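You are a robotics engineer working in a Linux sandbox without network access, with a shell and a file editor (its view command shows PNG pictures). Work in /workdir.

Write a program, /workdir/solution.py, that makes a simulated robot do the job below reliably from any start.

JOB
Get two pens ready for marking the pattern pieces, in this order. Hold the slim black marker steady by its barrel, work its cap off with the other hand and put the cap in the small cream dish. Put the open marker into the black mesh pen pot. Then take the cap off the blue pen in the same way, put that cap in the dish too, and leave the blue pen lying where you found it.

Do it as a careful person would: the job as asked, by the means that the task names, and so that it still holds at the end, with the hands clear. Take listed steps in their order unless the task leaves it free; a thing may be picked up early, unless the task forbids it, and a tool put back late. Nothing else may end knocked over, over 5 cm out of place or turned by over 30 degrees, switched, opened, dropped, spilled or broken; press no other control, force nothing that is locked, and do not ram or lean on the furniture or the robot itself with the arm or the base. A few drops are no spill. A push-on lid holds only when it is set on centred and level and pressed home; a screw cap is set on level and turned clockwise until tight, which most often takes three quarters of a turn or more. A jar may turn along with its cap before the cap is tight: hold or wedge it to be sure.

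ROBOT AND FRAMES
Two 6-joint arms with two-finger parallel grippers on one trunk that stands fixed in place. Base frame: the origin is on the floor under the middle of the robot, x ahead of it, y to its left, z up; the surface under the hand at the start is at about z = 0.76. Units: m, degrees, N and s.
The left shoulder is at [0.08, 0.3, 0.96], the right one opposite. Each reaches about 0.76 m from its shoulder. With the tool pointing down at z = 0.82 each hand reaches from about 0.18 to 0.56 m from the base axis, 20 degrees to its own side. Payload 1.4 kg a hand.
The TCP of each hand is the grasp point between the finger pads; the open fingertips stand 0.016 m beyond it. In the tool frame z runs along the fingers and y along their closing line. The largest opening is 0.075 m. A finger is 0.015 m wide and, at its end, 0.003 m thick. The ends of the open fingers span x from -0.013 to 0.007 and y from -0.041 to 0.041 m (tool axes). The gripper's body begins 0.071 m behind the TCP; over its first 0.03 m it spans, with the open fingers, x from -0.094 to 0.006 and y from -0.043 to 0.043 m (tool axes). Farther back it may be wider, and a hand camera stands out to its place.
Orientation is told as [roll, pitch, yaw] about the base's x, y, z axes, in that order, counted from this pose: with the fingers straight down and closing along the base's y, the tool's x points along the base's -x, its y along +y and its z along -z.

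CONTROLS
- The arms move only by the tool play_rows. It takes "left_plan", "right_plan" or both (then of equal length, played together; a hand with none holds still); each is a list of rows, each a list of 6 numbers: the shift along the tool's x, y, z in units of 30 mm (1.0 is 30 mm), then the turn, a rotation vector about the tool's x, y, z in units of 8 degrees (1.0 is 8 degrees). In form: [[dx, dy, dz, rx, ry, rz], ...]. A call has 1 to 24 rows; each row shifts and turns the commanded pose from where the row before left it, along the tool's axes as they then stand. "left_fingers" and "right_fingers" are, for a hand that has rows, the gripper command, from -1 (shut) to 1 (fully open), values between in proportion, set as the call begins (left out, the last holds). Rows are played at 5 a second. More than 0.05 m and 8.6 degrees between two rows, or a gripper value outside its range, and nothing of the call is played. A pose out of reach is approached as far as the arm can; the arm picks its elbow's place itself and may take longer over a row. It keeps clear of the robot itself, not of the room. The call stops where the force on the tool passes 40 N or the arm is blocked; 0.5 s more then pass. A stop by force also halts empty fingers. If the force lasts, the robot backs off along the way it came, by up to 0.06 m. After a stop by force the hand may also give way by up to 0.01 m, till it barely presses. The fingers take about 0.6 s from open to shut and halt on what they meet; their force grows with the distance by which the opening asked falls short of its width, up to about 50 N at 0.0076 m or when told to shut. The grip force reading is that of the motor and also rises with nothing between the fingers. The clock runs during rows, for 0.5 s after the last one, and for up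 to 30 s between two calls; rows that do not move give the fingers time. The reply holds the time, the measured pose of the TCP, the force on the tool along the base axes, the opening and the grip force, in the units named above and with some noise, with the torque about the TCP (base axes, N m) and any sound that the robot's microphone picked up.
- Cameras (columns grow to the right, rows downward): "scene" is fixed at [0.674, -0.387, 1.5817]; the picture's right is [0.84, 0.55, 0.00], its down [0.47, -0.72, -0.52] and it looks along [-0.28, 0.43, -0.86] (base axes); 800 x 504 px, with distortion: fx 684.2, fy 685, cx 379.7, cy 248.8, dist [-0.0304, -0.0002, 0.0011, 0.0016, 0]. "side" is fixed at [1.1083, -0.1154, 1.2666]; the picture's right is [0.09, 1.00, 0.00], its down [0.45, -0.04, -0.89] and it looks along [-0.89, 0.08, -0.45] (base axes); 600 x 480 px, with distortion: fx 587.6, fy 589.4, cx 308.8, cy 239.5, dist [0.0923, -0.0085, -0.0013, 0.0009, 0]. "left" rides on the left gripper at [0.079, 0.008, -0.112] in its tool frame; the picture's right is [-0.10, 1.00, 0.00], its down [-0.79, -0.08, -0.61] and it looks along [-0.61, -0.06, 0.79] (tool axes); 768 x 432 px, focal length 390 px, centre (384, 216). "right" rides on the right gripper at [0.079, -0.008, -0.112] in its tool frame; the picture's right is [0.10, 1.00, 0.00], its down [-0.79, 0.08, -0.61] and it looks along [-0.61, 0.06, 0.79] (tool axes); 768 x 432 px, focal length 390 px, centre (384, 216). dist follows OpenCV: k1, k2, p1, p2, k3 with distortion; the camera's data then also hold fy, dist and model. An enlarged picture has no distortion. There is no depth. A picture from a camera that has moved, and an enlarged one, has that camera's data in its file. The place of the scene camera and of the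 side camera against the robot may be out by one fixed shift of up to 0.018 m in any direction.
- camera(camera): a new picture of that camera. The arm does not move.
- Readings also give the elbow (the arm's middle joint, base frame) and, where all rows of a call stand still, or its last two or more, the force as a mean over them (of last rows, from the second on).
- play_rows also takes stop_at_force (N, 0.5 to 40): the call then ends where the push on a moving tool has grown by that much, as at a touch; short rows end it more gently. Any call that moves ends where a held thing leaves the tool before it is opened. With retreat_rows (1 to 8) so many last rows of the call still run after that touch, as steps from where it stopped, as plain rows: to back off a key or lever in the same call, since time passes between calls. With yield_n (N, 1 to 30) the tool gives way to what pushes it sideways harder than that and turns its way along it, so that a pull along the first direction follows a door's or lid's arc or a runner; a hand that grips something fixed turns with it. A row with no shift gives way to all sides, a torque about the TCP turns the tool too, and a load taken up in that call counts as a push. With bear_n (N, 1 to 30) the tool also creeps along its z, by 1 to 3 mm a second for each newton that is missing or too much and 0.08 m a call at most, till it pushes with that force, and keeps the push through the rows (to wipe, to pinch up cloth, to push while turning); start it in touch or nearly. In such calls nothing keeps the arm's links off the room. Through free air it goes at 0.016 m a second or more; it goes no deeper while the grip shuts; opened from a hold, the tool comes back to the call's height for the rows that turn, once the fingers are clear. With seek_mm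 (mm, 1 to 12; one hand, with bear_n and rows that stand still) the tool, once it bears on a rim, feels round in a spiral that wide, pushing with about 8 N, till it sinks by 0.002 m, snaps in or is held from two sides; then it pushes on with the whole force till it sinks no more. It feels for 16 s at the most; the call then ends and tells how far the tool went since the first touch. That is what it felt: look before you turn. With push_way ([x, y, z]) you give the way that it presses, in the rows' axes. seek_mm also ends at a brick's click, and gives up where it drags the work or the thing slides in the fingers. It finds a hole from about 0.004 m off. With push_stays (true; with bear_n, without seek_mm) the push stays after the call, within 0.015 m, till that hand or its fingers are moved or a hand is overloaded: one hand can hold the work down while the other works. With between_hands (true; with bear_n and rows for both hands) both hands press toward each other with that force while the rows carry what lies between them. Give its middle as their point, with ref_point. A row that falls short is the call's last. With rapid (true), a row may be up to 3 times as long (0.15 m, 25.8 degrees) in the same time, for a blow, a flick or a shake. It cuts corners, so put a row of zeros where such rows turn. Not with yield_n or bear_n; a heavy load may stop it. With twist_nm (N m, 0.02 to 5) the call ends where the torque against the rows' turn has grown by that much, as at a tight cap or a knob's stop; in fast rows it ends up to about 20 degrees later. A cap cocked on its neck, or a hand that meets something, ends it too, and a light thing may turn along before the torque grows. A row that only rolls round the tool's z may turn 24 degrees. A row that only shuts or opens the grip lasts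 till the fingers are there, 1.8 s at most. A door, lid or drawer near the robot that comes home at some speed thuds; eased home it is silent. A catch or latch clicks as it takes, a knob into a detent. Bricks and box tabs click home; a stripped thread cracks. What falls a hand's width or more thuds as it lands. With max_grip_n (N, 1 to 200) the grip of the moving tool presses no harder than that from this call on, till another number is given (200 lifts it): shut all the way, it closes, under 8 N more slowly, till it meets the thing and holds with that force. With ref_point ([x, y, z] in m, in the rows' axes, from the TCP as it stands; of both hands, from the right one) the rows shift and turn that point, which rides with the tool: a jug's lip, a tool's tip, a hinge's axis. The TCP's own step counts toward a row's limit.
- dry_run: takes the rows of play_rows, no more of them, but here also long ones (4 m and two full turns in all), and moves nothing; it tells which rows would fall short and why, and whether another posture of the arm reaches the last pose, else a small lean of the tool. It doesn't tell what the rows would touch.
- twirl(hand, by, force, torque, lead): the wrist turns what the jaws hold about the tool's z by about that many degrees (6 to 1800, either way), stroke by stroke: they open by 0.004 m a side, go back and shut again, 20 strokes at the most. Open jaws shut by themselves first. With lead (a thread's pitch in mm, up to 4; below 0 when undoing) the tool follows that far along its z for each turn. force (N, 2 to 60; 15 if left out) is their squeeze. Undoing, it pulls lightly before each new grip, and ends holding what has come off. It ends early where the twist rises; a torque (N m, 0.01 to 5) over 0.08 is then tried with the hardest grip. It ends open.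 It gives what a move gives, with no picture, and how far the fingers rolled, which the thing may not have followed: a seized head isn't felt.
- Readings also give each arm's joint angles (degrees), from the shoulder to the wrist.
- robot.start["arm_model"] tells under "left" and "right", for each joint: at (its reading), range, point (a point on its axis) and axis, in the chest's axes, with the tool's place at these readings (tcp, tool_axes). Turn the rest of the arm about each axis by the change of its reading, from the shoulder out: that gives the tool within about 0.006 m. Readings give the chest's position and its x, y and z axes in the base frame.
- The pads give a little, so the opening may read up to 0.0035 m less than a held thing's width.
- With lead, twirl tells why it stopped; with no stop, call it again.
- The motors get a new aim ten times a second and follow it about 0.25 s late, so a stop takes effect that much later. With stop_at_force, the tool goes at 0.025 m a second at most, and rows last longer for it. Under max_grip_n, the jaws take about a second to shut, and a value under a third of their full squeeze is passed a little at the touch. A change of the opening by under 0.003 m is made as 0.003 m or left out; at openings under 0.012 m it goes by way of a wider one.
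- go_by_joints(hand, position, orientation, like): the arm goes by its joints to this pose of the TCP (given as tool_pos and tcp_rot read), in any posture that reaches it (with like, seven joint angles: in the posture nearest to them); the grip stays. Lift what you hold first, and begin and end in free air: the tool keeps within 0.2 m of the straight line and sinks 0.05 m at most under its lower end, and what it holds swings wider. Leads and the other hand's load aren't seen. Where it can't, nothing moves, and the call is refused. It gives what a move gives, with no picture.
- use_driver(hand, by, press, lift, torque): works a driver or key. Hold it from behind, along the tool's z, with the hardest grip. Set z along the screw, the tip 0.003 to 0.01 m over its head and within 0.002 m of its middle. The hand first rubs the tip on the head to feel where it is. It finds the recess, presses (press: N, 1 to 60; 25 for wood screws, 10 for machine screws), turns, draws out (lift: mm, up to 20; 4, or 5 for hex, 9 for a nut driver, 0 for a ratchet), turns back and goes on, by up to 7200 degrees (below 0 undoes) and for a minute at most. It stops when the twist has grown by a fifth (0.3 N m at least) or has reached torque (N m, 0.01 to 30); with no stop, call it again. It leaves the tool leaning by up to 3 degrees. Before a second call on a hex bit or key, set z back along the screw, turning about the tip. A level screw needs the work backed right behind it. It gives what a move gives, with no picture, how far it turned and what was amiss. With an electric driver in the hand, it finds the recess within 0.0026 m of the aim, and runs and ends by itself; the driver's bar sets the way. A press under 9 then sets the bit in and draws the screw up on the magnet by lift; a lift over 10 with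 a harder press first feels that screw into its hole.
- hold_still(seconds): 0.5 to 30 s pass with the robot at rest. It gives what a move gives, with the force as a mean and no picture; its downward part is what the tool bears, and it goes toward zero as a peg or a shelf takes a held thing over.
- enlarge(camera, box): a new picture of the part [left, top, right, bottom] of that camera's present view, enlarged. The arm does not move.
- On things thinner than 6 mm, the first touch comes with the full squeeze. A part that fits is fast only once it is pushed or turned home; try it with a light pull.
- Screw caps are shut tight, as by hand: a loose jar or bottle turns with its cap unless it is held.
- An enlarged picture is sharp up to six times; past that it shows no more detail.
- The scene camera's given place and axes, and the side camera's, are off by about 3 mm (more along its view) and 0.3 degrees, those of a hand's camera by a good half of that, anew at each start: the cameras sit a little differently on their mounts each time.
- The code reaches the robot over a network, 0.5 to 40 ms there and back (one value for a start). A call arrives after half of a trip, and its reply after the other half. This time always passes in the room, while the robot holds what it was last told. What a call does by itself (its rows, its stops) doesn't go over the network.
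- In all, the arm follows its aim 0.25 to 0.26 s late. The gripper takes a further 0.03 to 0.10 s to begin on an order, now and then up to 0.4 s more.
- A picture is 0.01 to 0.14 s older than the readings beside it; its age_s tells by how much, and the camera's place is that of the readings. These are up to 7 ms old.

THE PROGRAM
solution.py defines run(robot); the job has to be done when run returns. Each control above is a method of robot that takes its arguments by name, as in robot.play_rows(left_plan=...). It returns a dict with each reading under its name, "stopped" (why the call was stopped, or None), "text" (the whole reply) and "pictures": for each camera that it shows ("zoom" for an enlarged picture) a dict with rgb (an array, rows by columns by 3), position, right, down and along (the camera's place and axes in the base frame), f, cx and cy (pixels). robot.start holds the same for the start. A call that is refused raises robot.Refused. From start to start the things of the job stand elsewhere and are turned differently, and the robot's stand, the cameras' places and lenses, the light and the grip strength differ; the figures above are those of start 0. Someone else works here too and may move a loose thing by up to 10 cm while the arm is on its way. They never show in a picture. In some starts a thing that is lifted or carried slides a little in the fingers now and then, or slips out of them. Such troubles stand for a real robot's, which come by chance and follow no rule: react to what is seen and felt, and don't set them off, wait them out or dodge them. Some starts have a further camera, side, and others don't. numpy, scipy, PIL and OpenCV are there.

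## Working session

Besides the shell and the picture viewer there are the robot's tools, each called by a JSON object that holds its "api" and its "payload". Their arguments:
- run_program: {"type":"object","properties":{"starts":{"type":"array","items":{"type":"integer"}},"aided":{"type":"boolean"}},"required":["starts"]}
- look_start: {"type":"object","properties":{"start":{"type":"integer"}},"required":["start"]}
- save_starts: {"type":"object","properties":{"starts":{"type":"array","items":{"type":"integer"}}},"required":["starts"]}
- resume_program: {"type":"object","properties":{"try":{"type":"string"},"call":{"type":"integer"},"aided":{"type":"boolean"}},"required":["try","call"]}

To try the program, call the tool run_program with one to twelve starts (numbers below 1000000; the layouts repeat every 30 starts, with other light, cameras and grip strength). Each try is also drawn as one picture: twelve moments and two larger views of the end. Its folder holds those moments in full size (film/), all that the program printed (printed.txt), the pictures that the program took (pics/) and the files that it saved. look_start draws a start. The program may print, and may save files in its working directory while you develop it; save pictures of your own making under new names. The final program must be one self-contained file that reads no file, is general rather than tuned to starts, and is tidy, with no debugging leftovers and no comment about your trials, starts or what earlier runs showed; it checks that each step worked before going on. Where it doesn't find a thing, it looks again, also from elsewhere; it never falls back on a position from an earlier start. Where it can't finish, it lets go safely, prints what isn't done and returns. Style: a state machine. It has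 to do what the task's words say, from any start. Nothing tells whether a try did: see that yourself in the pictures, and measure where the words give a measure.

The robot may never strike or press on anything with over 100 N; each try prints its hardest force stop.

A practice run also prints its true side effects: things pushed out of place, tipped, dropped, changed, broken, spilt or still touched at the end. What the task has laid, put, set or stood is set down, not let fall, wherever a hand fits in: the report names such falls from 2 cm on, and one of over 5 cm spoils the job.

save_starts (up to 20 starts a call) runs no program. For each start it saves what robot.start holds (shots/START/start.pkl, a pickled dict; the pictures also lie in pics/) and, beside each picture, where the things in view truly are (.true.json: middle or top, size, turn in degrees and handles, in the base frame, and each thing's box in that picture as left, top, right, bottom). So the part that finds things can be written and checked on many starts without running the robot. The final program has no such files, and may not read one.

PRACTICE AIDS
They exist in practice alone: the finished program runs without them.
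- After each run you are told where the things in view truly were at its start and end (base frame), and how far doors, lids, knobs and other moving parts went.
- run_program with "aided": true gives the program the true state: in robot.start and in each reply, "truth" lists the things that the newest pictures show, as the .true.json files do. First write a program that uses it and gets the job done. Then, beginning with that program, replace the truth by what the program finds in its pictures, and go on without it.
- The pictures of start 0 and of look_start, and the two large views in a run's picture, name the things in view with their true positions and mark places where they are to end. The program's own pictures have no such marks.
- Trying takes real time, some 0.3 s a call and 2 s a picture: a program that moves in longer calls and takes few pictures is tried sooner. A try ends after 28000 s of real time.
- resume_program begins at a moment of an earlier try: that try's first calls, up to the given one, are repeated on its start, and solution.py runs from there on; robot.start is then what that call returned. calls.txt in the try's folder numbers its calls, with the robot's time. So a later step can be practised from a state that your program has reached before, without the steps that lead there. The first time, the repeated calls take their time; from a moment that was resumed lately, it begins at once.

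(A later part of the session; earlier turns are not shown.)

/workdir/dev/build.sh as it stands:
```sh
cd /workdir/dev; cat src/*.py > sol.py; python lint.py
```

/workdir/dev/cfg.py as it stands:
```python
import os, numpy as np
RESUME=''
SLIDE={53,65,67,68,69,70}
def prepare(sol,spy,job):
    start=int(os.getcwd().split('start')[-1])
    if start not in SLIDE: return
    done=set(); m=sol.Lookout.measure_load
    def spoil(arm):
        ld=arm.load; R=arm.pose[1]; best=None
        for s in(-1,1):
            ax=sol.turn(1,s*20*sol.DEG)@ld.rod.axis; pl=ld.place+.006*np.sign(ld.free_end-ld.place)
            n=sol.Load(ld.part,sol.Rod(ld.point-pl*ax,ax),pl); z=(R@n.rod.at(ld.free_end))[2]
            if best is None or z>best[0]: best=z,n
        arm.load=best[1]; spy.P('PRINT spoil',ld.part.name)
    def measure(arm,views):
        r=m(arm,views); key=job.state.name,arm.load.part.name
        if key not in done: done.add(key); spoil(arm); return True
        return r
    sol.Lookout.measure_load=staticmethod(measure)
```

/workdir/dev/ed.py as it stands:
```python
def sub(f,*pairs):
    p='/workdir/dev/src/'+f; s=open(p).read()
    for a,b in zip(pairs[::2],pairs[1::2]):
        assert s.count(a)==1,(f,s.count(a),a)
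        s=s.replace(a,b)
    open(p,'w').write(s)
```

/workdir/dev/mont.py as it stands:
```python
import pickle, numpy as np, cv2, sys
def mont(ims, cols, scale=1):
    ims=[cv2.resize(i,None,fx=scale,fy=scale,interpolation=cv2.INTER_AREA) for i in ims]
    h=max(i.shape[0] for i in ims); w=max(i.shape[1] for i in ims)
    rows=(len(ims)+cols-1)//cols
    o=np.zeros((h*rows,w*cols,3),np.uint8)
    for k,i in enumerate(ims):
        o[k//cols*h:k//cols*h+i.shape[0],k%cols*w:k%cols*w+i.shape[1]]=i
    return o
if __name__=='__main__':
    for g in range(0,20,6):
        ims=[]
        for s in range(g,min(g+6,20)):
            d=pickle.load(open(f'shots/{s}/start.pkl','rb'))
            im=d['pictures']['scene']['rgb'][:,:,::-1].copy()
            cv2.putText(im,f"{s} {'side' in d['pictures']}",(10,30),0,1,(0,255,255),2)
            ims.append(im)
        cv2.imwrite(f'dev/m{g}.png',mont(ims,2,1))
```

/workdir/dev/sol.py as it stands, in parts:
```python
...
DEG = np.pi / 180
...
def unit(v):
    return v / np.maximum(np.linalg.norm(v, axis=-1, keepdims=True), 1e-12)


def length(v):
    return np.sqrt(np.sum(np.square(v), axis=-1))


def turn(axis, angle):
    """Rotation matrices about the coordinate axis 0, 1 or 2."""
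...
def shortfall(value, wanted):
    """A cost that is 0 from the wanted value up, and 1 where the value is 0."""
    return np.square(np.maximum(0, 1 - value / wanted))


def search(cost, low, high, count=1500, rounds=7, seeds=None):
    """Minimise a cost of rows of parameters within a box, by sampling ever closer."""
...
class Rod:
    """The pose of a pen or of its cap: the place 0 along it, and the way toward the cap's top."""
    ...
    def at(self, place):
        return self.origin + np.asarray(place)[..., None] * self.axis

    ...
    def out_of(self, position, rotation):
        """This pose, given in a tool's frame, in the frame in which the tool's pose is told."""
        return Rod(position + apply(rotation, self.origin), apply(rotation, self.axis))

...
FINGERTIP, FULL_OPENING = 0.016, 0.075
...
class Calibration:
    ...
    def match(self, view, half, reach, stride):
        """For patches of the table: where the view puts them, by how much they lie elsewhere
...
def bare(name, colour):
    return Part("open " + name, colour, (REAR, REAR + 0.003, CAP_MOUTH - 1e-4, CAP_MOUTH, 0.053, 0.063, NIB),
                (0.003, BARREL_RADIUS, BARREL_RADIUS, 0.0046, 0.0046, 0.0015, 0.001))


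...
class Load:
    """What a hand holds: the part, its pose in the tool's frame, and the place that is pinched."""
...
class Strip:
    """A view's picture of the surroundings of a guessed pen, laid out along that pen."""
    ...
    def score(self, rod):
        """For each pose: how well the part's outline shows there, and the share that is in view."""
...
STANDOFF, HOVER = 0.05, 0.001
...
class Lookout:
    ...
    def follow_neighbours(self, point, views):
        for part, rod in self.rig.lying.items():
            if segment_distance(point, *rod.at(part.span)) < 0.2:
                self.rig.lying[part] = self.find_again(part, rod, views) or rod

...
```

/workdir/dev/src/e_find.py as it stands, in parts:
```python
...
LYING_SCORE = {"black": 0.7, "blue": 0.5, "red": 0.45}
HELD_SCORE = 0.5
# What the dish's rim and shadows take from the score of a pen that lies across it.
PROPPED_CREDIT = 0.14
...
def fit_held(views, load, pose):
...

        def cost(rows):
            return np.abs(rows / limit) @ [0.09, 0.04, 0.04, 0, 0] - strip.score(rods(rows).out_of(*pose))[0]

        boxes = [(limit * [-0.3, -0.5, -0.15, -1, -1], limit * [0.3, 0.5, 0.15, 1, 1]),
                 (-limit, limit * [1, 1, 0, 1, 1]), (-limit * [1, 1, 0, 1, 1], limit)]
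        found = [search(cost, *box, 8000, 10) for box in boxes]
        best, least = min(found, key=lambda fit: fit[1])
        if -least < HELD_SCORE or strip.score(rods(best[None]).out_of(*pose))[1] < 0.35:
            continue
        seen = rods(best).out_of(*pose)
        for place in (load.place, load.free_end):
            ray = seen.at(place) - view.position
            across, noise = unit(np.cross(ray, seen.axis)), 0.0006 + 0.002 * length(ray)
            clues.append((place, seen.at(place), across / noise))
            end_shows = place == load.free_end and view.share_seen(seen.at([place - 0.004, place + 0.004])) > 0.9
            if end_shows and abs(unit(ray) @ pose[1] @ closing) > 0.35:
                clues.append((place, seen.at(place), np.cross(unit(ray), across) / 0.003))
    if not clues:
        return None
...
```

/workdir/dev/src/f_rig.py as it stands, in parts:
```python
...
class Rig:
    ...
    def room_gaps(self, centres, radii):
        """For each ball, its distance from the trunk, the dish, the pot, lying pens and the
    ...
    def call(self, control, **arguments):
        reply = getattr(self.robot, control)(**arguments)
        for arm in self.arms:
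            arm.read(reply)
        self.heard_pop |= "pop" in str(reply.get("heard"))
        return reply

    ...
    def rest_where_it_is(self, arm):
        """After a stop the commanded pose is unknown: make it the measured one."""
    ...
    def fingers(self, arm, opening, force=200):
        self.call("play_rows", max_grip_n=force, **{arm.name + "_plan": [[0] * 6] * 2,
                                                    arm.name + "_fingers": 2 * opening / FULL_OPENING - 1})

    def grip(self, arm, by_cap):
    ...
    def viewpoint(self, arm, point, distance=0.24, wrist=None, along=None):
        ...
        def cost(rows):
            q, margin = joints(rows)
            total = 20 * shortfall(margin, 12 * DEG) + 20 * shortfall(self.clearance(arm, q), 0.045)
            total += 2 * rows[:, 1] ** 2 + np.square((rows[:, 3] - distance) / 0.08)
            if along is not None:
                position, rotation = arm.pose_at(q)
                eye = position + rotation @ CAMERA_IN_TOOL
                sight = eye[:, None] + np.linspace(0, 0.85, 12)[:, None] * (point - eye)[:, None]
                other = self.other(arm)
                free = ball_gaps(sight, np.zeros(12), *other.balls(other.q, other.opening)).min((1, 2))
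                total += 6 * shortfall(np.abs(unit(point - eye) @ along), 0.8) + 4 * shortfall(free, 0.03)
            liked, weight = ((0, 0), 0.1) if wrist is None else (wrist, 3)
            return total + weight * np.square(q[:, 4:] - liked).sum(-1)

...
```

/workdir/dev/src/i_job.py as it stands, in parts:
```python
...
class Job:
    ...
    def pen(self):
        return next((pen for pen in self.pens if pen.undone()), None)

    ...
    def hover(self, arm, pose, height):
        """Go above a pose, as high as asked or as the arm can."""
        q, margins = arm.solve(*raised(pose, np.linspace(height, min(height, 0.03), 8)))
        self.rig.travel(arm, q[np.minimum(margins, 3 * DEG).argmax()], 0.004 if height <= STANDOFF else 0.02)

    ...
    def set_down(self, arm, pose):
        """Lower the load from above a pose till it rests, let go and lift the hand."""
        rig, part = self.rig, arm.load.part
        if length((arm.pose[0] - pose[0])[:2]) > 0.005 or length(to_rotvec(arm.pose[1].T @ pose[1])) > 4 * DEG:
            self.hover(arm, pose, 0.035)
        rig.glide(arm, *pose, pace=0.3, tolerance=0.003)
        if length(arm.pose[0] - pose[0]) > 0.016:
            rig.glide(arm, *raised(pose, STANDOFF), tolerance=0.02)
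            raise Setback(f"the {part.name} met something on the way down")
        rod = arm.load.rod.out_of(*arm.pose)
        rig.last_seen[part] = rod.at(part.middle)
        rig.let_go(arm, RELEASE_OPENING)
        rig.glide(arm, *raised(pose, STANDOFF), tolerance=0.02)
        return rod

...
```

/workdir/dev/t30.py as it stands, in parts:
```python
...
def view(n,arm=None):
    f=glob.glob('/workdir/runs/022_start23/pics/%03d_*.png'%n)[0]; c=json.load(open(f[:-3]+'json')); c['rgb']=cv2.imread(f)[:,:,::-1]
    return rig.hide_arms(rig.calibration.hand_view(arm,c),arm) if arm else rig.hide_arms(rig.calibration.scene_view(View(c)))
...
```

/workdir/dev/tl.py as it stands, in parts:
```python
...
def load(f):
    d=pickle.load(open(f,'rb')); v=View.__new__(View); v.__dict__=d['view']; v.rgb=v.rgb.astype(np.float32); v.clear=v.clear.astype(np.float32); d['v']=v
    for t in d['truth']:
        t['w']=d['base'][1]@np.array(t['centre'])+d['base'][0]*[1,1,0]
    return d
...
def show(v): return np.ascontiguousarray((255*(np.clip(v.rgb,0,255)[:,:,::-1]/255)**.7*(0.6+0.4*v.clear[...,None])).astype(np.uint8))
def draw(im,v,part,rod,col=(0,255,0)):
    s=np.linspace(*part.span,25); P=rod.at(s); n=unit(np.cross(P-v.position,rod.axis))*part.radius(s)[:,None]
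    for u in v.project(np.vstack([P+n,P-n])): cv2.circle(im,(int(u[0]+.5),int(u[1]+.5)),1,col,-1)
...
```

{"api": "run_program", "payload": {"starts": [53,65,67,68,69,70], "aided": true}}

```text
start 53: the program ran to its end; ended at 444 s after 276 calls; force stops 0; side effects: none; picture: runs/026_start53/film.png
truly, at the start (base frame, m): pattern marker middle [0.622, 0.152, 0.766], turned -135.0 degrees; button dish middle [0.45, 0.096, 0.776], turned 110.0 degrees; pen pot middle [0.606, -0.029, 0.809], turned -106.0 degrees; blue fabric pen middle [0.548, -0.113, 0.766], turned -135.0 degrees; pen cap middle [0.579, 0.191, 0.766], turned -135.0 degrees; red fabric pen middle [0.621, -0.209, 0.766], turned -128.0 degrees; pen cap middle [0.587, -0.156, 0.766], turned -135.0 degrees; pen cap middle [0.665, -0.247, 0.766], turned -128.0 degrees; heat dial middle [0.241, -0.576, 0.836], turned to 0.0 degrees (shut 0.0, open 270.0); steam iron middle [0.247, -0.578, 0.829], turned 164.0 degrees; pocket welt piece middle [0.707, -0.17, 0.761], its own corners [[0.679, -0.071, 0.76], [0.608, -0.141, 0.76], [0.735, -0.269, 0.761], [0.806, -0.198, 0.76]], 100% lying open; interfacing offcut middle [0.579, -0.599, 0.766], its own corners [[0.573, -0.562, 0.766], [0.519, -0.618, 0.767], [0.595, -0.625, 0.766], [0.655, -0.61, 0.766]], 100% lying open
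truly, at the end (base frame, m): pattern marker middle [0.612, -0.025, 0.82], turned -56.0 degrees; button dish middle [0.45, 0.096, 0.776], turned 110.0 degrees; pen pot middle [0.606, -0.029, 0.809], turned -106.0 degrees; blue fabric pen middle [0.54, -0.122, 0.765], turned -135.0 degrees; pen cap middle [0.45, 0.107, 0.773], turned -102.0 degrees; pen cap middle [0.451, 0.082, 0.773], turned 60.0 degrees; red fabric pen middle [0.634, -0.198, 0.766], turned -147.0 degrees; pen cap middle [0.665, -0.246, 0.766], turned -147.0 degrees; heat dial middle [0.241, -0.576, 0.836], turned to 0.0 degrees (shut 0.0, open 270.0); steam iron middle [0.247, -0.578, 0.829], turned 164.0 degrees; pocket welt piece middle [0.707, -0.17, 0.761], its own corners [[0.679, -0.071, 0.76], [0.608, -0.141, 0.76], [0.735, -0.269, 0.761], [0.806, -0.198, 0.76]], 100% lying open; interfacing offcut middle [0.579, -0.599, 0.766], its own corners [[0.573, -0.562, 0.766], [0.519, -0.618, 0.767], [0.595, -0.625, 0.766], [0.655, -0.61, 0.766]], 100% lying open
truly, parts that move: heat dial turns from 0 (shut) to 270 (open) degrees: 0 at the start, 0 to 0 on the way, 0 at the end; spray button slides from 0 (shut) to 5 (open) mm: -0 at the start, -0 to -0 on the way, -0 at the end; steam slider slides from 0 (shut) to 10 (open) mm: 0 at the start, 0 to 0 on the way, 0 at the end; fill flap turns from 0 (shut) to 120 (open) degrees: -0 at the start, -0 to -0 on the way, -0 at the end; steam shot button slides from 0 (shut) to 5 (open) mm: -0 at the start, -0 to -0 on the way, -0 at the end
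Setback in JOIN_HANDS: the free hand cannot get at the pen
The job is done.

start 65: the program ran to its end; ended at 489 s after 288 calls; force stops 0; side effects: none; picture: runs/026_start65/film.png
truly, at the start (base frame, m): pattern marker middle [0.587, 0.046, 0.766], turned -135.0 degrees; button dish middle [0.427, -0.074, 0.776], turned -161.0 degrees; pen pot middle [0.615, -0.093, 0.809], turned -141.0 degrees; blue fabric pen middle [0.512, -0.219, 0.766], turned -135.0 degrees; pen cap middle [0.551, -0.262, 0.766], turned -135.0 degrees; red fabric pen middle [0.586, -0.315, 0.766], turned -128.0 degrees; pen cap middle [0.629, -0.353, 0.766], turned -128.0 degrees; pen cap middle [0.544, 0.085, 0.766], turned -135.0 degrees; pocket welt piece middle [0.672, -0.276, 0.761], its own corners [[0.644, -0.177, 0.76], [0.573, -0.247, 0.76], [0.7, -0.375, 0.761], [0.771, -0.304, 0.76]], 100% lying open; steam iron middle [0.212, -0.684, 0.829], turned 164.0 degrees; interfacing offcut middle [0.544, -0.705, 0.766], its own corners [[0.537, -0.668, 0.766], [0.483, -0.724, 0.767], [0.559, -0.731, 0.766], [0.619, -0.716, 0.766]], 100% lying open
truly, at the end (base frame, m): pattern marker middle [0.62, -0.091, 0.82], turned 23.0 degrees; button dish middle [0.425, -0.072, 0.776], turned -161.0 degrees; pen pot middle [0.615, -0.093, 0.809], turned -141.0 degrees; blue fabric pen middle [0.518, -0.215, 0.765], turned -138.0 degrees; red fabric pen middle [0.586, -0.315, 0.766], turned -128.0 degrees; pen cap middle [0.425, -0.086, 0.773], turned 137.0 degrees; pen cap middle [0.629, -0.353, 0.766], turned -128.0 degrees; pen cap middle [0.427, -0.06, 0.773], turned -115.0 degrees; pocket welt piece middle [0.672, -0.276, 0.761], its own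 corners [[0.644, -0.177, 0.76], [0.573, -0.247, 0.76], [0.7, -0.375, 0.761], [0.771, -0.304, 0.76]], 100% lying open; steam iron middle [0.212, -0.684, 0.829], turned 164.0 degrees; interfacing offcut middle [0.544, -0.705, 0.766], its own corners [[0.537, -0.668, 0.766], [0.483, -0.724, 0.767], [0.559, -0.731, 0.766], [0.619, -0.716, 0.766]], 100% lying open
truly, parts that move: spray button slides from 0 (shut) to 5 (open) mm: -0 at the start, -0 to -0 on the way, -0 at the end; steam slider slides from 0 (shut) to 10 (open) mm: 0 at the start, 0 to 0 on the way, 0 at the end; fill flap turns from 0 (shut) to 120 (open) degrees: -0 at the start, -0 to -0 on the way, -0 at the end; heat dial turns from 0 (shut) to 270 (open) degrees: 0 at the start, 0 to 0 on the way, 0 at the end; steam shot button slides from 0 (shut) to 5 (open) mm: -0 at the start, -0 to -0 on the way, -0 at the end
Setback in JOIN_HANDS: the free hand cannot get at the pen
Setback in JOIN_HANDS: the free hand cannot get at the pen
The job is done.

start 67: the program ran to its end; ended at 465 s after 290 calls; force stops 0; side effects: none; picture: runs/026_start67/film.png
truly, at the start (base frame, m): pattern marker middle [0.551, 0.081, 0.766], turned -135.0 degrees; button dish middle [0.332, -0.02, 0.776], turned 74.0 degrees; pen pot middle [0.501, -0.071, 0.809], turned 76.0 degrees; blue fabric pen middle [0.477, -0.184, 0.766], turned -135.0 degrees; pen cap middle [0.516, -0.227, 0.766], turned -135.0 degrees; red fabric pen middle [0.55, -0.28, 0.766], turned -128.0 degrees; pen cap middle [0.594, -0.318, 0.766], turned -128.0 degrees; pen cap middle [0.509, 0.12, 0.766], turned -135.0 degrees; pocket welt piece middle [0.636, -0.24, 0.761], its own corners [[0.608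, -0.142, 0.76], [0.538, -0.212, 0.76], [0.665, -0.339, 0.761], [0.735, -0.269, 0.76]], 100% lying open; fill flap middle [0.247, -0.669, 0.857], turned to -0.0 degrees (shut 0.0, open 120.0); heat dial middle [0.17, -0.647, 0.836], turned to 0.0 degrees (shut 0.0, open 270.0); steam iron middle [0.177, -0.649, 0.829], turned 164.0 degrees; self clean button middle [0.08, -0.622, 0.894], slid to -0.0 (shut 0.0, open 0.002)
truly, at the end (base frame, m): pattern marker middle [0.507, -0.077, 0.82], turned 123.0 degrees; button dish middle [0.334, -0.018, 0.776], turned 74.0 degrees; pen pot middle [0.503, -0.078, 0.809], turned 81.0 degrees; blue fabric pen middle [0.477, -0.182, 0.765], turned -136.0 degrees; red fabric pen middle [0.55, -0.28, 0.766], turned -128.0 degrees; pen cap middle [0.594, -0.318, 0.766], turned -128.0 degrees; pocket welt piece middle [0.636, -0.24, 0.761], its own corners [[0.608, -0.142, 0.76], [0.538, -0.212, 0.76], [0.665, -0.339, 0.761], [0.735, -0.269, 0.76]], 100% lying open; pen cap middle [0.323, -0.036, 0.773], turned 75.0 degrees; pen cap middle [0.34, -0.011, 0.773], turned 67.0 degrees; fill flap middle [0.247, -0.669, 0.857], turned to -0.0 degrees (shut 0.0, open 120.0); interfacing offcut middle [0.508, -0.67, 0.766], its own corners [[0.502, -0.633, 0.766], [0.448, -0.688, 0.767], [0.524, -0.696, 0.766], [0.584, -0.68, 0.766]], 100% lying open; heat dial middle [0.17, -0.647, 0.836], turned to 0.0 degrees (shut 0.0, open 270.0); steam iron middle [0.177, -0.649, 0.829], turned 164.0 degrees; self clean button middle [0.08, -0.622, 0.894], slid to -0.0 (shut 0.0, open 0.002)
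truly, parts that move: fill flap turns from 0 (shut) to 120 (open) degrees: -0 at the start, -0 to -0 on the way, -0 at the end; heat dial turns from 0 (shut) to 270 (open) degrees: 0 at the start, 0 to 0 on the way, 0 at the end; self clean button slides from 0 (shut) to 2 (open) mm: -0 at the start, -0 to -0 on the way, -0 at the end; steam slider slides from 0 (shut) to 10 (open) mm: 0 at the start, 0 to 0 on the way, 0 at the end; spray button slides from 0 (shut) to 5 (open) mm: -0 at the start, -0 to -0 on the way, -0 at the end
Setback in JOIN_HANDS: the free hand cannot get at the pen
The job is done.

start 68: the program ran to its end; ended at 415 s after 260 calls; force stops 0; side effects: none; picture: runs/026_start68/film.png
truly, at the start (base frame, m): pattern marker middle [0.622, 0.081, 0.766], turned -135.0 degrees; button dish middle [0.45, 0.065, 0.776], turned -34.0 degrees; pen pot middle [0.661, -0.08, 0.809], turned 162.0 degrees; blue fabric pen middle [0.548, -0.184, 0.766], turned -135.0 degrees; pen cap middle [0.587, -0.227, 0.766], turned -135.0 degrees; red fabric pen middle [0.621, -0.28, 0.766], turned -128.0 degrees; pen cap middle [0.579, 0.12, 0.766], turned -135.0 degrees; pen cap middle [0.665, -0.318, 0.766], turned -128.0 degrees; pocket welt piece middle [0.707, -0.24, 0.761], its own corners [[0.679, -0.142, 0.76], [0.608, -0.212, 0.76], [0.735, -0.339, 0.761], [0.806, -0.269, 0.76]], 100% lying open; spray button middle [0.282, -0.65, 0.877], slid to -0.0 (shut 0.0, open 0.005); steam slider middle [0.301, -0.659, 0.866], slid to 0.0 (shut 0.0, open 0.01); fill flap middle [0.318, -0.669, 0.857], turned to -0.0 degrees (shut 0.0, open 120.0); heat dial middle [0.241, -0.647, 0.836], turned to 0.0 degrees (shut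 0.0, open 270.0); steam shot button middle [0.278, -0.666, 0.877], slid to -0.0 (shut 0.0, open 0.005); steam iron middle [0.247, -0.649, 0.829], turned 164.0 degrees; interfacing offcut middle [0.579, -0.67, 0.766], its own corners [[0.573, -0.633, 0.766], [0.519, -0.688, 0.767], [0.595, -0.696, 0.766], [0.655, -0.68, 0.766]], 100% lying open
truly, at the end (base frame, m): pattern marker middle [0.669, -0.079, 0.82], turned -162.0 degrees; button dish middle [0.45, 0.065, 0.776], turned -34.0 degrees; pen pot middle [0.663, -0.079, 0.809], turned 162.0 degrees; blue fabric pen middle [0.556, -0.183, 0.765], turned -138.0 degrees; red fabric pen middle [0.621, -0.28, 0.766], turned -128.0 degrees; pen cap middle [0.452, 0.077, 0.773], turned -113.0 degrees; pen cap middle [0.439, 0.055, 0.773], turned 140.0 degrees; pen cap middle [0.665, -0.318, 0.766], turned -128.0 degrees; pocket welt piece middle [0.707, -0.24, 0.761], its own corners [[0.679, -0.142, 0.76], [0.608, -0.212, 0.76], [0.735, -0.339, 0.761], [0.806, -0.269, 0.76]], 100% lying open; spray button middle [0.282, -0.65, 0.877], slid to -0.0 (shut 0.0, open 0.005); steam slider middle [0.301, -0.659, 0.866], slid to 0.0 (shut 0.0, open 0.01); fill flap middle [0.318, -0.669, 0.857], turned to -0.0 degrees (shut 0.0, open 120.0); heat dial middle [0.241, -0.647, 0.836], turned to 0.0 degrees (shut 0.0, open 270.0); steam shot button middle [0.278, -0.666, 0.877], slid to -0.0 (shut 0.0, open 0.005); steam iron middle [0.247, -0.649, 0.829], turned 164.0 degrees; interfacing offcut middle [0.579, -0.67, 0.766], its own corners [[0.573, -0.633, 0.766], [0.519, -0.688, 0.767], [0.595, -0.696, 0.766], [0.655, -0.68, 0.766]], 100% lying open
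truly, parts that move: spray button slides from 0 (shut) to 5 (open) mm: -0 at the start, -0 to -0 on the way, -0 at the end; steam slider slides from 0 (shut) to 10 (open) mm: 0 at the start, 0 to 0 on the way, 0 at the end; fill flap turns from 0 (shut) to 120 (open) degrees: -0 at the start, -0 to -0 on the way, -0 at the end; heat dial turns from 0 (shut) to 270 (open) degrees: 0 at the start, 0 to 0 on the way, 0 at the end; steam shot button slides from 0 (shut) to 5 (open) mm: -0 at the start, -0 to -0 on the way, -0 at the end
Setback in JOIN_HANDS: the free hand cannot get at the pen
Setback in JOIN_HANDS: the free hand cannot get at the pen
The job is done.

start 69: the program ran to its end; ended at 475 s after 304 calls; force stops 1, the hardest at 40 N; side effects: none; picture: runs/026_start69/film.png
truly, at the start (base frame, m): pattern marker middle [0.622, 0.152, 0.766], turned -135.0 degrees; button dish middle [0.42, 0.058, 0.776], turned -103.0 degrees; pen pot middle [0.573, -0.019, 0.809], turned 47.0 degrees; blue fabric pen middle [0.548, -0.113, 0.766], turned -135.0 degrees; pen cap middle [0.579, 0.191, 0.766], turned -135.0 degrees; pen cap middle [0.587, -0.156, 0.766], turned -135.0 degrees; red fabric pen middle [0.621, -0.209, 0.766], turned -128.0 degrees; pen cap middle [0.665, -0.247, 0.766], turned -128.0 degrees; spray button middle [0.282, -0.579, 0.877], slid to -0.0 (shut 0.0, open 0.005); steam slider middle [0.301, -0.588, 0.866], slid to 0.0 (shut 0.0, open 0.01); fill flap middle [0.318, -0.598, 0.857], turned to -0.0 degrees (shut 0.0, open 120.0); heat dial middle [0.241, -0.576, 0.836], turned to 0.0 degrees (shut 0.0, open 270.0); steam iron middle [0.247, -0.578, 0.829], turned 164.0 degrees; pocket welt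 piece middle [0.707, -0.17, 0.761], its own corners [[0.679, -0.071, 0.76], [0.608, -0.141, 0.76], [0.735, -0.269, 0.761], [0.806, -0.198, 0.76]], 100% lying open; interfacing offcut middle [0.579, -0.599, 0.766], its own corners [[0.573, -0.562, 0.766], [0.519, -0.618, 0.767], [0.595, -0.625, 0.766], [0.655, -0.61, 0.766]], 100% lying open
truly, at the end (base frame, m): pattern marker middle [0.578, -0.016, 0.82], turned 162.0 degrees; button dish middle [0.422, 0.06, 0.776], turned -103.0 degrees; pen pot middle [0.575, -0.019, 0.809], turned 47.0 degrees; blue fabric pen middle [0.562, -0.109, 0.765], turned -133.0 degrees; red fabric pen middle [0.621, -0.209, 0.766], turned -128.0 degrees; pen cap middle [0.424, 0.068, 0.773], turned -111.0 degrees; pen cap middle [0.41, 0.043, 0.773], turned 58.0 degrees; pen cap middle [0.665, -0.247, 0.766], turned -128.0 degrees; spray button middle [0.282, -0.579, 0.877], slid to -0.0 (shut 0.0, open 0.005); steam slider middle [0.301, -0.588, 0.866], slid to 0.0 (shut 0.0, open 0.01); fill flap middle [0.318, -0.598, 0.857], turned to -0.0 degrees (shut 0.0, open 120.0); heat dial middle [0.241, -0.576, 0.836], turned to 0.0 degrees (shut 0.0, open 270.0); pocket welt piece middle [0.707, -0.17, 0.761], its own corners [[0.679, -0.071, 0.76], [0.608, -0.141, 0.76], [0.735, -0.269, 0.761], [0.806, -0.198, 0.76]], 100% lying open; steam iron middle [0.247, -0.578, 0.829], turned 164.0 degrees; interfacing offcut middle [0.579, -0.599, 0.766], its own corners [[0.573, -0.562, 0.766], [0.519, -0.618, 0.767], [0.595, -0.625, 0.766], [0.655, -0.61, 0.766]], 100% lying open
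truly, parts that move: spray button slides from 0 (shut) to 5 (open) mm: -0 at the start, -0 to -0 on the way, -0 at the end; steam slider slides from 0 (shut) to 10 (open) mm: 0 at the start, 0 to 0 on the way, 0 at the end; fill flap turns from 0 (shut) to 120 (open) degrees: -0 at the start, -0 to -0 on the way, -0 at the end; heat dial turns from 0 (shut) to 270 (open) degrees: 0 at the start, 0 to 0 on the way, 0 at the end; steam shot button slides from 0 (shut) to 5 (open) mm: -0 at the start, -0 to -0 on the way, -0 at the end
Setback in JOIN_HANDS: the free hand cannot get at the pen
The job is done.

start 70: the program ran to its end; ended at 419 s after 260 calls; force stops 0; side effects: none; picture: runs/026_start70/film.png
truly, at the start (base frame, m): pattern marker middle [0.433, 0.097, 0.766], turned -90.0 degrees; button dish middle [0.33, -0.096, 0.776], turned 125.0 degrees; pen pot middle [0.52, 0.009, 0.809], turned -43.0 degrees; blue fabric pen middle [0.567, -0.143, 0.766], turned -90.0 degrees; pen cap middle [0.375, 0.095, 0.766], turned -90.0 degrees; pattern weight middle [0.64, 0.285, 0.775], turned -90.0 degrees; pen cap middle [0.625, -0.145, 0.766], turned -90.0 degrees; red fabric pen middle [0.687, -0.159, 0.766], turned -83.0 degrees; pattern weight middle [0.715, 0.287, 0.775], turned -70.0 degrees; pen cap middle [0.745, -0.155, 0.766], turned -83.0 degrees; pattern weight middle [0.79, 0.283, 0.775], turned -50.0 degrees; pocket welt piece middle [0.72, -0.07, 0.761], its own corners [[0.63, -0.02, 0.76], [0.63, -0.12, 0.76], [0.81, -0.12, 0.761], [0.81, -0.02, 0.76]], 100% lying open
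truly, at the end (base frame, m): pattern marker middle [0.519, 0.005, 0.82], turned 77.0 degrees; button dish middle [0.33, -0.096, 0.776], turned 125.0 degrees; pen pot middle [0.52, 0.009, 0.809], turned -42.0 degrees; blue fabric pen middle [0.57, -0.133, 0.765], turned -92.0 degrees; pen cap middle [0.333, -0.113, 0.773], turned 129.0 degrees; pen cap middle [0.33, -0.086, 0.773], turned -64.0 degrees; pattern weight middle [0.64, 0.285, 0.775], turned -90.0 degrees; red fabric pen middle [0.687, -0.159, 0.766], turned -83.0 degrees; pattern weight middle [0.715, 0.287, 0.775], turned -70.0 degrees; pen cap middle [0.745, -0.155, 0.766], turned -83.0 degrees; pocket welt piece middle [0.72, -0.07, 0.761], its own corners [[0.63, -0.02, 0.76], [0.63, -0.12, 0.76], [0.81, -0.12, 0.761], [0.81, -0.02, 0.76]], 100% lying open; pattern weight middle [0.79, 0.283, 0.775], turned -50.0 degrees
Setback in JOIN_HANDS: the free hand cannot get at the pen
Setback in JOIN_HANDS: the free hand cannot get at the pen
The job is done.
```

```bash
cd /workdir; awk '/== RETURN_BARREL/{f=1} f' runs/026_start53/dbg.txt | cut -c1-150 | head -16; echo; grep -B8 -A6 "STOP" runs/026_start69/dbg.txt | cut -c1-260; grep -h "MOVED" runs/026_start*/dbg.txt | cut -c1-100
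```

```text
[220] == RETURN_BARREL 344s
[225]   held slide -0.8 pivot -0.4 err [0.3 0.2 1.1]
[225] PRINT spoil open blue pen
[225]   goal_plan 0.9 [  29.   52.   79.   38.   -4. -102.]
[231] MOVED red fabric pen [13. 11.  0.] -18.0
[233]   held None err [ 1.2  1.5 11.3]
[238]   held None err [ 1.5  1.8 11.6]
[242]   learn left change [-0.1  0.3 -0.4] resid [ 1.9  2.7 -1.9]
[244]   held None err [ 0.8  1.5 11.7]
[244]   find red pen 0.49 [-19.5   2.7  -0.1]
[244]   find red pen 2.06 [-1.4  0.5 -0.1]
[244]   again red pen [12.8 10. ]
[244]   goal_plan 0.5 [  29.   55.   72.   49.   -6. -102.]
[251]   let go open blue pen ends z [4.2 5.3]
[257]   again open blue pen [ 2.4 -6.5]
[257] == CHECK_ALL 418s

[261]   held slide 0.0 pivot -0.2 err [ 0.3 -0.9  0.8]
[261] PRINT spoil open blue pen
[261]   goal_plan 3.0 [  24.   47.   90.   26.   10. -108.]
[268]   held slide 0.5 pivot -6.9 err [7.6 0.4 6.6]
[268]   again red pen [-1.6  0.8]
[268]   goal_plan 2.1 [  27.   45.   95.   19.    3. -104.]
[275]   unsettled right [-6.  -2.1 -4.1] tol 3.0
[275]   let go open blue pen ends z [ 9.6 14.1]
[276] STOP stopped in row 1 (right hand): the force on the tool passed its limit at 40 N (the readings are from after the stop); the commanded pose is now the measured one  0.0217 0.0221
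[285]   again open blue pen [ 7.7 -4.7]
[285] == CHECK_ALL 452s
[288]   in dish black None
[294]   in dish black None
[294]   in dish black [2.2 8.7]
[299]   find open black marker 0.86 [-203.2  -54.    54.4]
[231] MOVED red fabric pen [13. 11.  0.] -18.0
[89] MOVED pen pot [ 2. -7.  0.] 5.0
```

```bash
cd /workdir/dev; cat > t33.py <<'EOF'
from tl import *
ims=[]
for f in ['026_start53/v231_left','026_start53/v236_left','026_start53/v242_left','026_start69/v266_left','026_start69/v267_zoom','026_start53/v232_zoom']:
    d=load('/workdir/runs/%s.pkl'%f); A=[a for a in d['arms'].values() if a['load']][0]; part=bare('x','blue'); v=d['v']
    ld=Load(part,Rod(*A['load'][2:4]),A['load'][4]); pose=A['pose']; st=Strip(v,part,ld.rod.out_of(*pose),.07)
    closing=np.array([0,1.,0]); limit = np.array([0.025, 0.008, 35 * DEG, 0.004, 2 * DEG])
    def rods(rows):
        slide, sink, pivot, aside, skew = np.moveaxis(rows[..., None], -2, 0)
        axis = unit(turn(1, pivot[..., 0]) @ (ld.rod.axis * [1, 0, 1]) + skew * closing)
        point = ld.point * [1, 0, 1] + sink * np.cross(ld.rod.axis, closing) + aside * closing
        return Rod(point - (ld.place + slide) * axis, axis).out_of(*pose)
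    b,c=search(lambda r:-st.score(rods(r))[0],-limit,limit,30000,10)
    print(f,'%.2f'%-c,st.score(rods(b[None]))[1]*100,b*[1000,1000,57,1000,57])
    im=show(v); draw(im,v,part,rods(b)); draw(im,v,part,ld.rod.out_of(*pose),(0,0,255)); ims.append(cv2.resize(im,(768,432)))
cv2.imwrite('v2.png',mont(ims,3,.65))
EOF
python t33.py
```

```text
026_start53/v231_left 0.44 [49.8] [  1.7   0.1 -20.1   3.9   1.5]
026_start53/v236_left 0.43 [50.] [ -4.    0.  -19.7   3.9   1.9]
026_start53/v242_left 0.51 [50.] [  5.9  -1.5 -19.2   3.    1.2]
026_start69/v266_left 0.23 [65.] [ -5.5  -1.  -19.1  -2.5  -0.2]
026_start69/v267_zoom 0.94 [60.] [-14.9  -8.  -19.2  -3.6  -0.3]
026_start53/v232_zoom 0.32 [57.5] [ 14.2   1.4 -18.3   2.4  -1.9]
```

View /workdir/dev/v2.png

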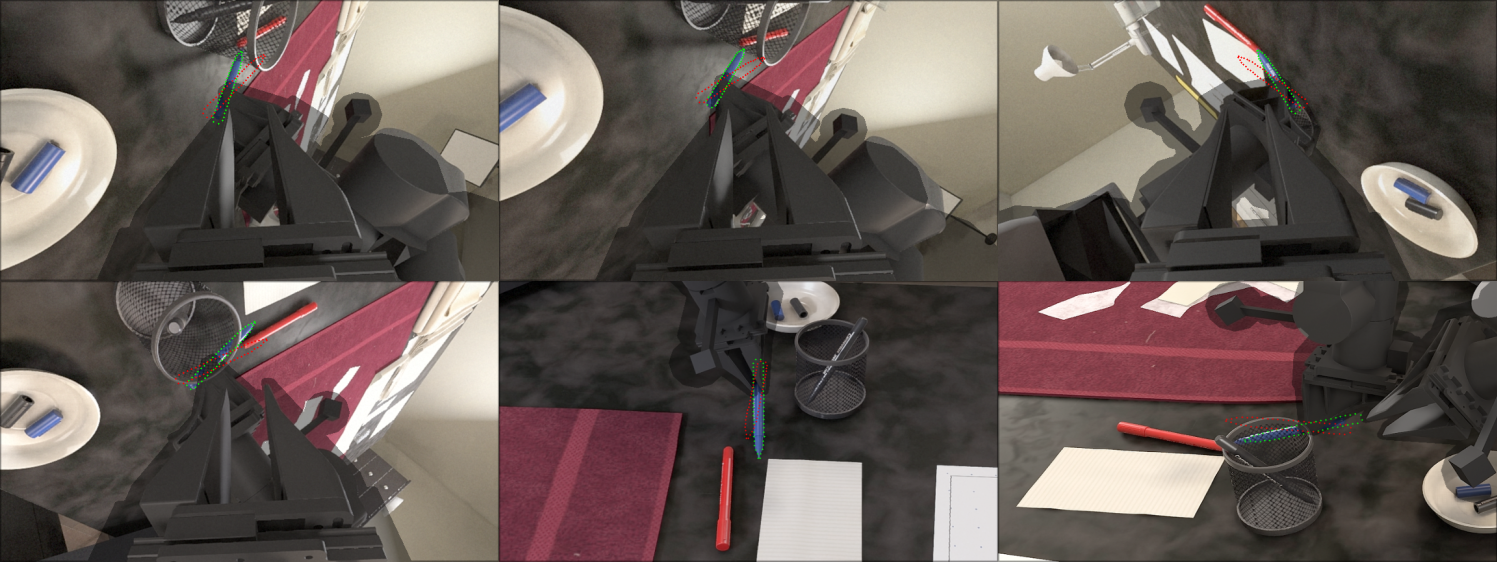

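```bash
cd /workdir/dev; cat > t34.py <<'EOF'
from tl import *
import re, sol, random
from multiprocessing import Pool
F=[]
for run in sorted(glob.glob('/workdir/runs/01[3469]_*')+glob.glob('/workdir/runs/02[013]_*')):
    for l in open(run+'/dbg.txt'):
        m=re.match(r'\[(\d+)\]\s+held (\S+)',l)
        if m: n=int(m[1]); F+=glob.glob(run+'/v%03d_[lr]*.pkl'%(n-2))+glob.glob(run+'/v%03d_zoom.pkl'%(n-1))
def one(f):
    d=load(f); A=[a for a in d['arms'].values() if a['load']][0]; name=A['load'][0]; v=d['v']
    if 'blue' not in name: return
    part=(bare if 'open' in name else capped)('x','blue')
    ld=Load(part,Rod(*A['load'][2:4]),A['load'][4]); pose=A['pose']; st=Strip(v,part,ld.rod.out_of(*pose),.07)
    closing=np.array([0,1.,0]); limit = np.array([0.025, 0.008, 35 * DEG, 0.004, 2 * DEG])
    def rods(rows):
        slide, sink, pivot, aside, skew = np.moveaxis(rows[..., None], -2, 0)
        axis = unit(turn(1, pivot[..., 0]) @ (ld.rod.axis * [1, 0, 1]) + skew * closing)
        point = ld.point * [1, 0, 1] + sink * np.cross(ld.rod.axis, closing) + aside * closing
        return Rod(point - (ld.place + slide) * axis, axis).out_of(*pose)
    b,c=search(lambda r:np.abs(r / limit) @ [0.09, 0.04, 0.04, 0, 0]-st.score(rods(r))[0],-limit,limit,16000,10)
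    r=rods(b); e=r.at(ld.free_end); ac=unit(np.cross(e-v.position,r.axis))
    return f[14:],-c,st.score(rods(b[None]))[1][0],1000*abs((ld.rod.out_of(*pose).at(ld.free_end)-e)@ac)
if __name__=='__main__':
    R=[r for r in Pool(2).map(one,F) if r and r[2]>=.35]
    for lo,hi in((-1,.1),(.1,.2),(.2,.3),(.3,.4),(.4,.5),(.5,2)):
        S=[r for r in R if lo<=r[1]<hi]; print(lo,hi,len(S),[(r[0],round(r[1],2),round(r[3])) for r in S if r[3]>6][:5],sum(r[3]>6 for r in S))
EOF
python t34.py
```

```text
-1 0.1 0 [] 0
0.1 0.2 0 [] 0
0.2 0.3 2 [] 0
0.3 0.4 1 [] 0
0.4 0.5 4 [('013_start9/v186_left.pkl', np.float64(0.45), 40)] 1
0.5 2 258 [('016_start41/v317_zoom.pkl', np.float64(1.03), 15), ('016_start41/v321_left.pkl', np.float64(0.88), 7)] 2
```

```bash
cd /workdir/dev; sed -e "s/^for f in \[.*/for f in ['013_start9\/v186_left']:/" -e "s/part=bare/part=capped/" -e "s/mont(ims,3,.65)/mont(ims,1,.8)/" t33.py > t35.py; python t35.py
```

```text
013_start9/v186_left 0.57 [49.2] [13.5 -5.8 20.  -0.  -2. ]
```

View /workdir/dev/v2.png

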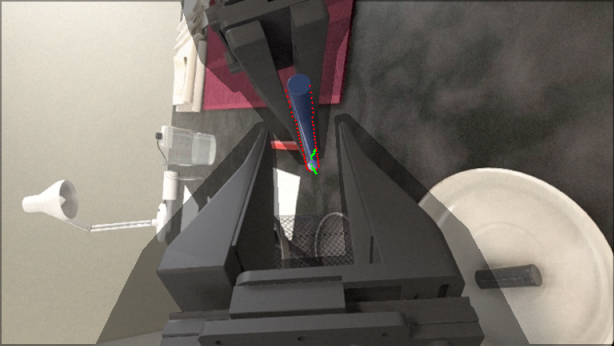

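```bash
cd /workdir/dev; cat > e1.py <<'EOF'
from ed import sub
sub('e_find.py',
'''HELD_SCORE = 0.5
''','''HELD_SCORE = {"black": 0.5, "blue": 0.25}
''',
'''        if -least < HELD_SCORE or strip.score(rods(best[None]).out_of(*pose))[1] < 0.35:
            continue
        seen = rods(best).out_of(*pose)
''','''        seen, share = rods(best).out_of(*pose), strip.score(rods(best[None]).out_of(*pose))[1]
        end_on = length(np.cross(unit(seen.origin - view.position), seen.axis)) < 0.15
        if -least < HELD_SCORE[part.colour] or share < 0.35 or end_on:
            continue
''')
sub('f_rig.py',
'''        self.call("play_rows", max_grip_n=force, **{arm.name + "_plan": [[0] * 6] * 2,
                                                    arm.name + "_fingers": 2 * opening / FULL_OPENING - 1})
''','''        order = {arm.name + "_plan": [[0] * 6] * 2, arm.name + "_fingers": 2 * opening / FULL_OPENING - 1}
        for _ in range(3):
            if not self.call("play_rows", max_grip_n=force, **order)["stopped"]:
                break
            self.rest_where_it_is(arm)
''',
'''                total += 6 * shortfall(np.abs(unit(point - eye) @ along), 0.8) + 4 * shortfall(free, 0.03)
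''','''                total += 6 * shortfall(np.abs(unit(point - eye) @ along), 0.8) + 4 * shortfall(free, 0.03)
                total += 2 * shortfall(self.room_gaps(sight, 0).min(-1), 0.03)
''')
sub('i_job.py',
'''            self.hover(arm, pose, 0.035)
            self.lookout.follow_neighbours(pen.found_at.origin''','''            self.hover(arm, pose, STANDOFF)
            self.lookout.follow_neighbours(pen.found_at.origin''')
EOF
python e1.py; sh build.sh; sed -i 's/^SLIDE=.*/SLIDE={53,69,71}/' cfg.py; python - <<'EOF'
import pickle,glob,collections
C=collections.Counter()
for f in glob.glob('/workdir/runs/0[12]*/log.pkl'):
    for n,name,k,r in pickle.load(open(f,'rb')):
        if 'max_grip_n' in k: C[str(r.get('stopped'))[:70]]+=1
print(C)
EOF
```

```text
Counter({'None': 1625, 'stopped in row 1 (right hand): the force on the tool passed its limit ': 1})
```

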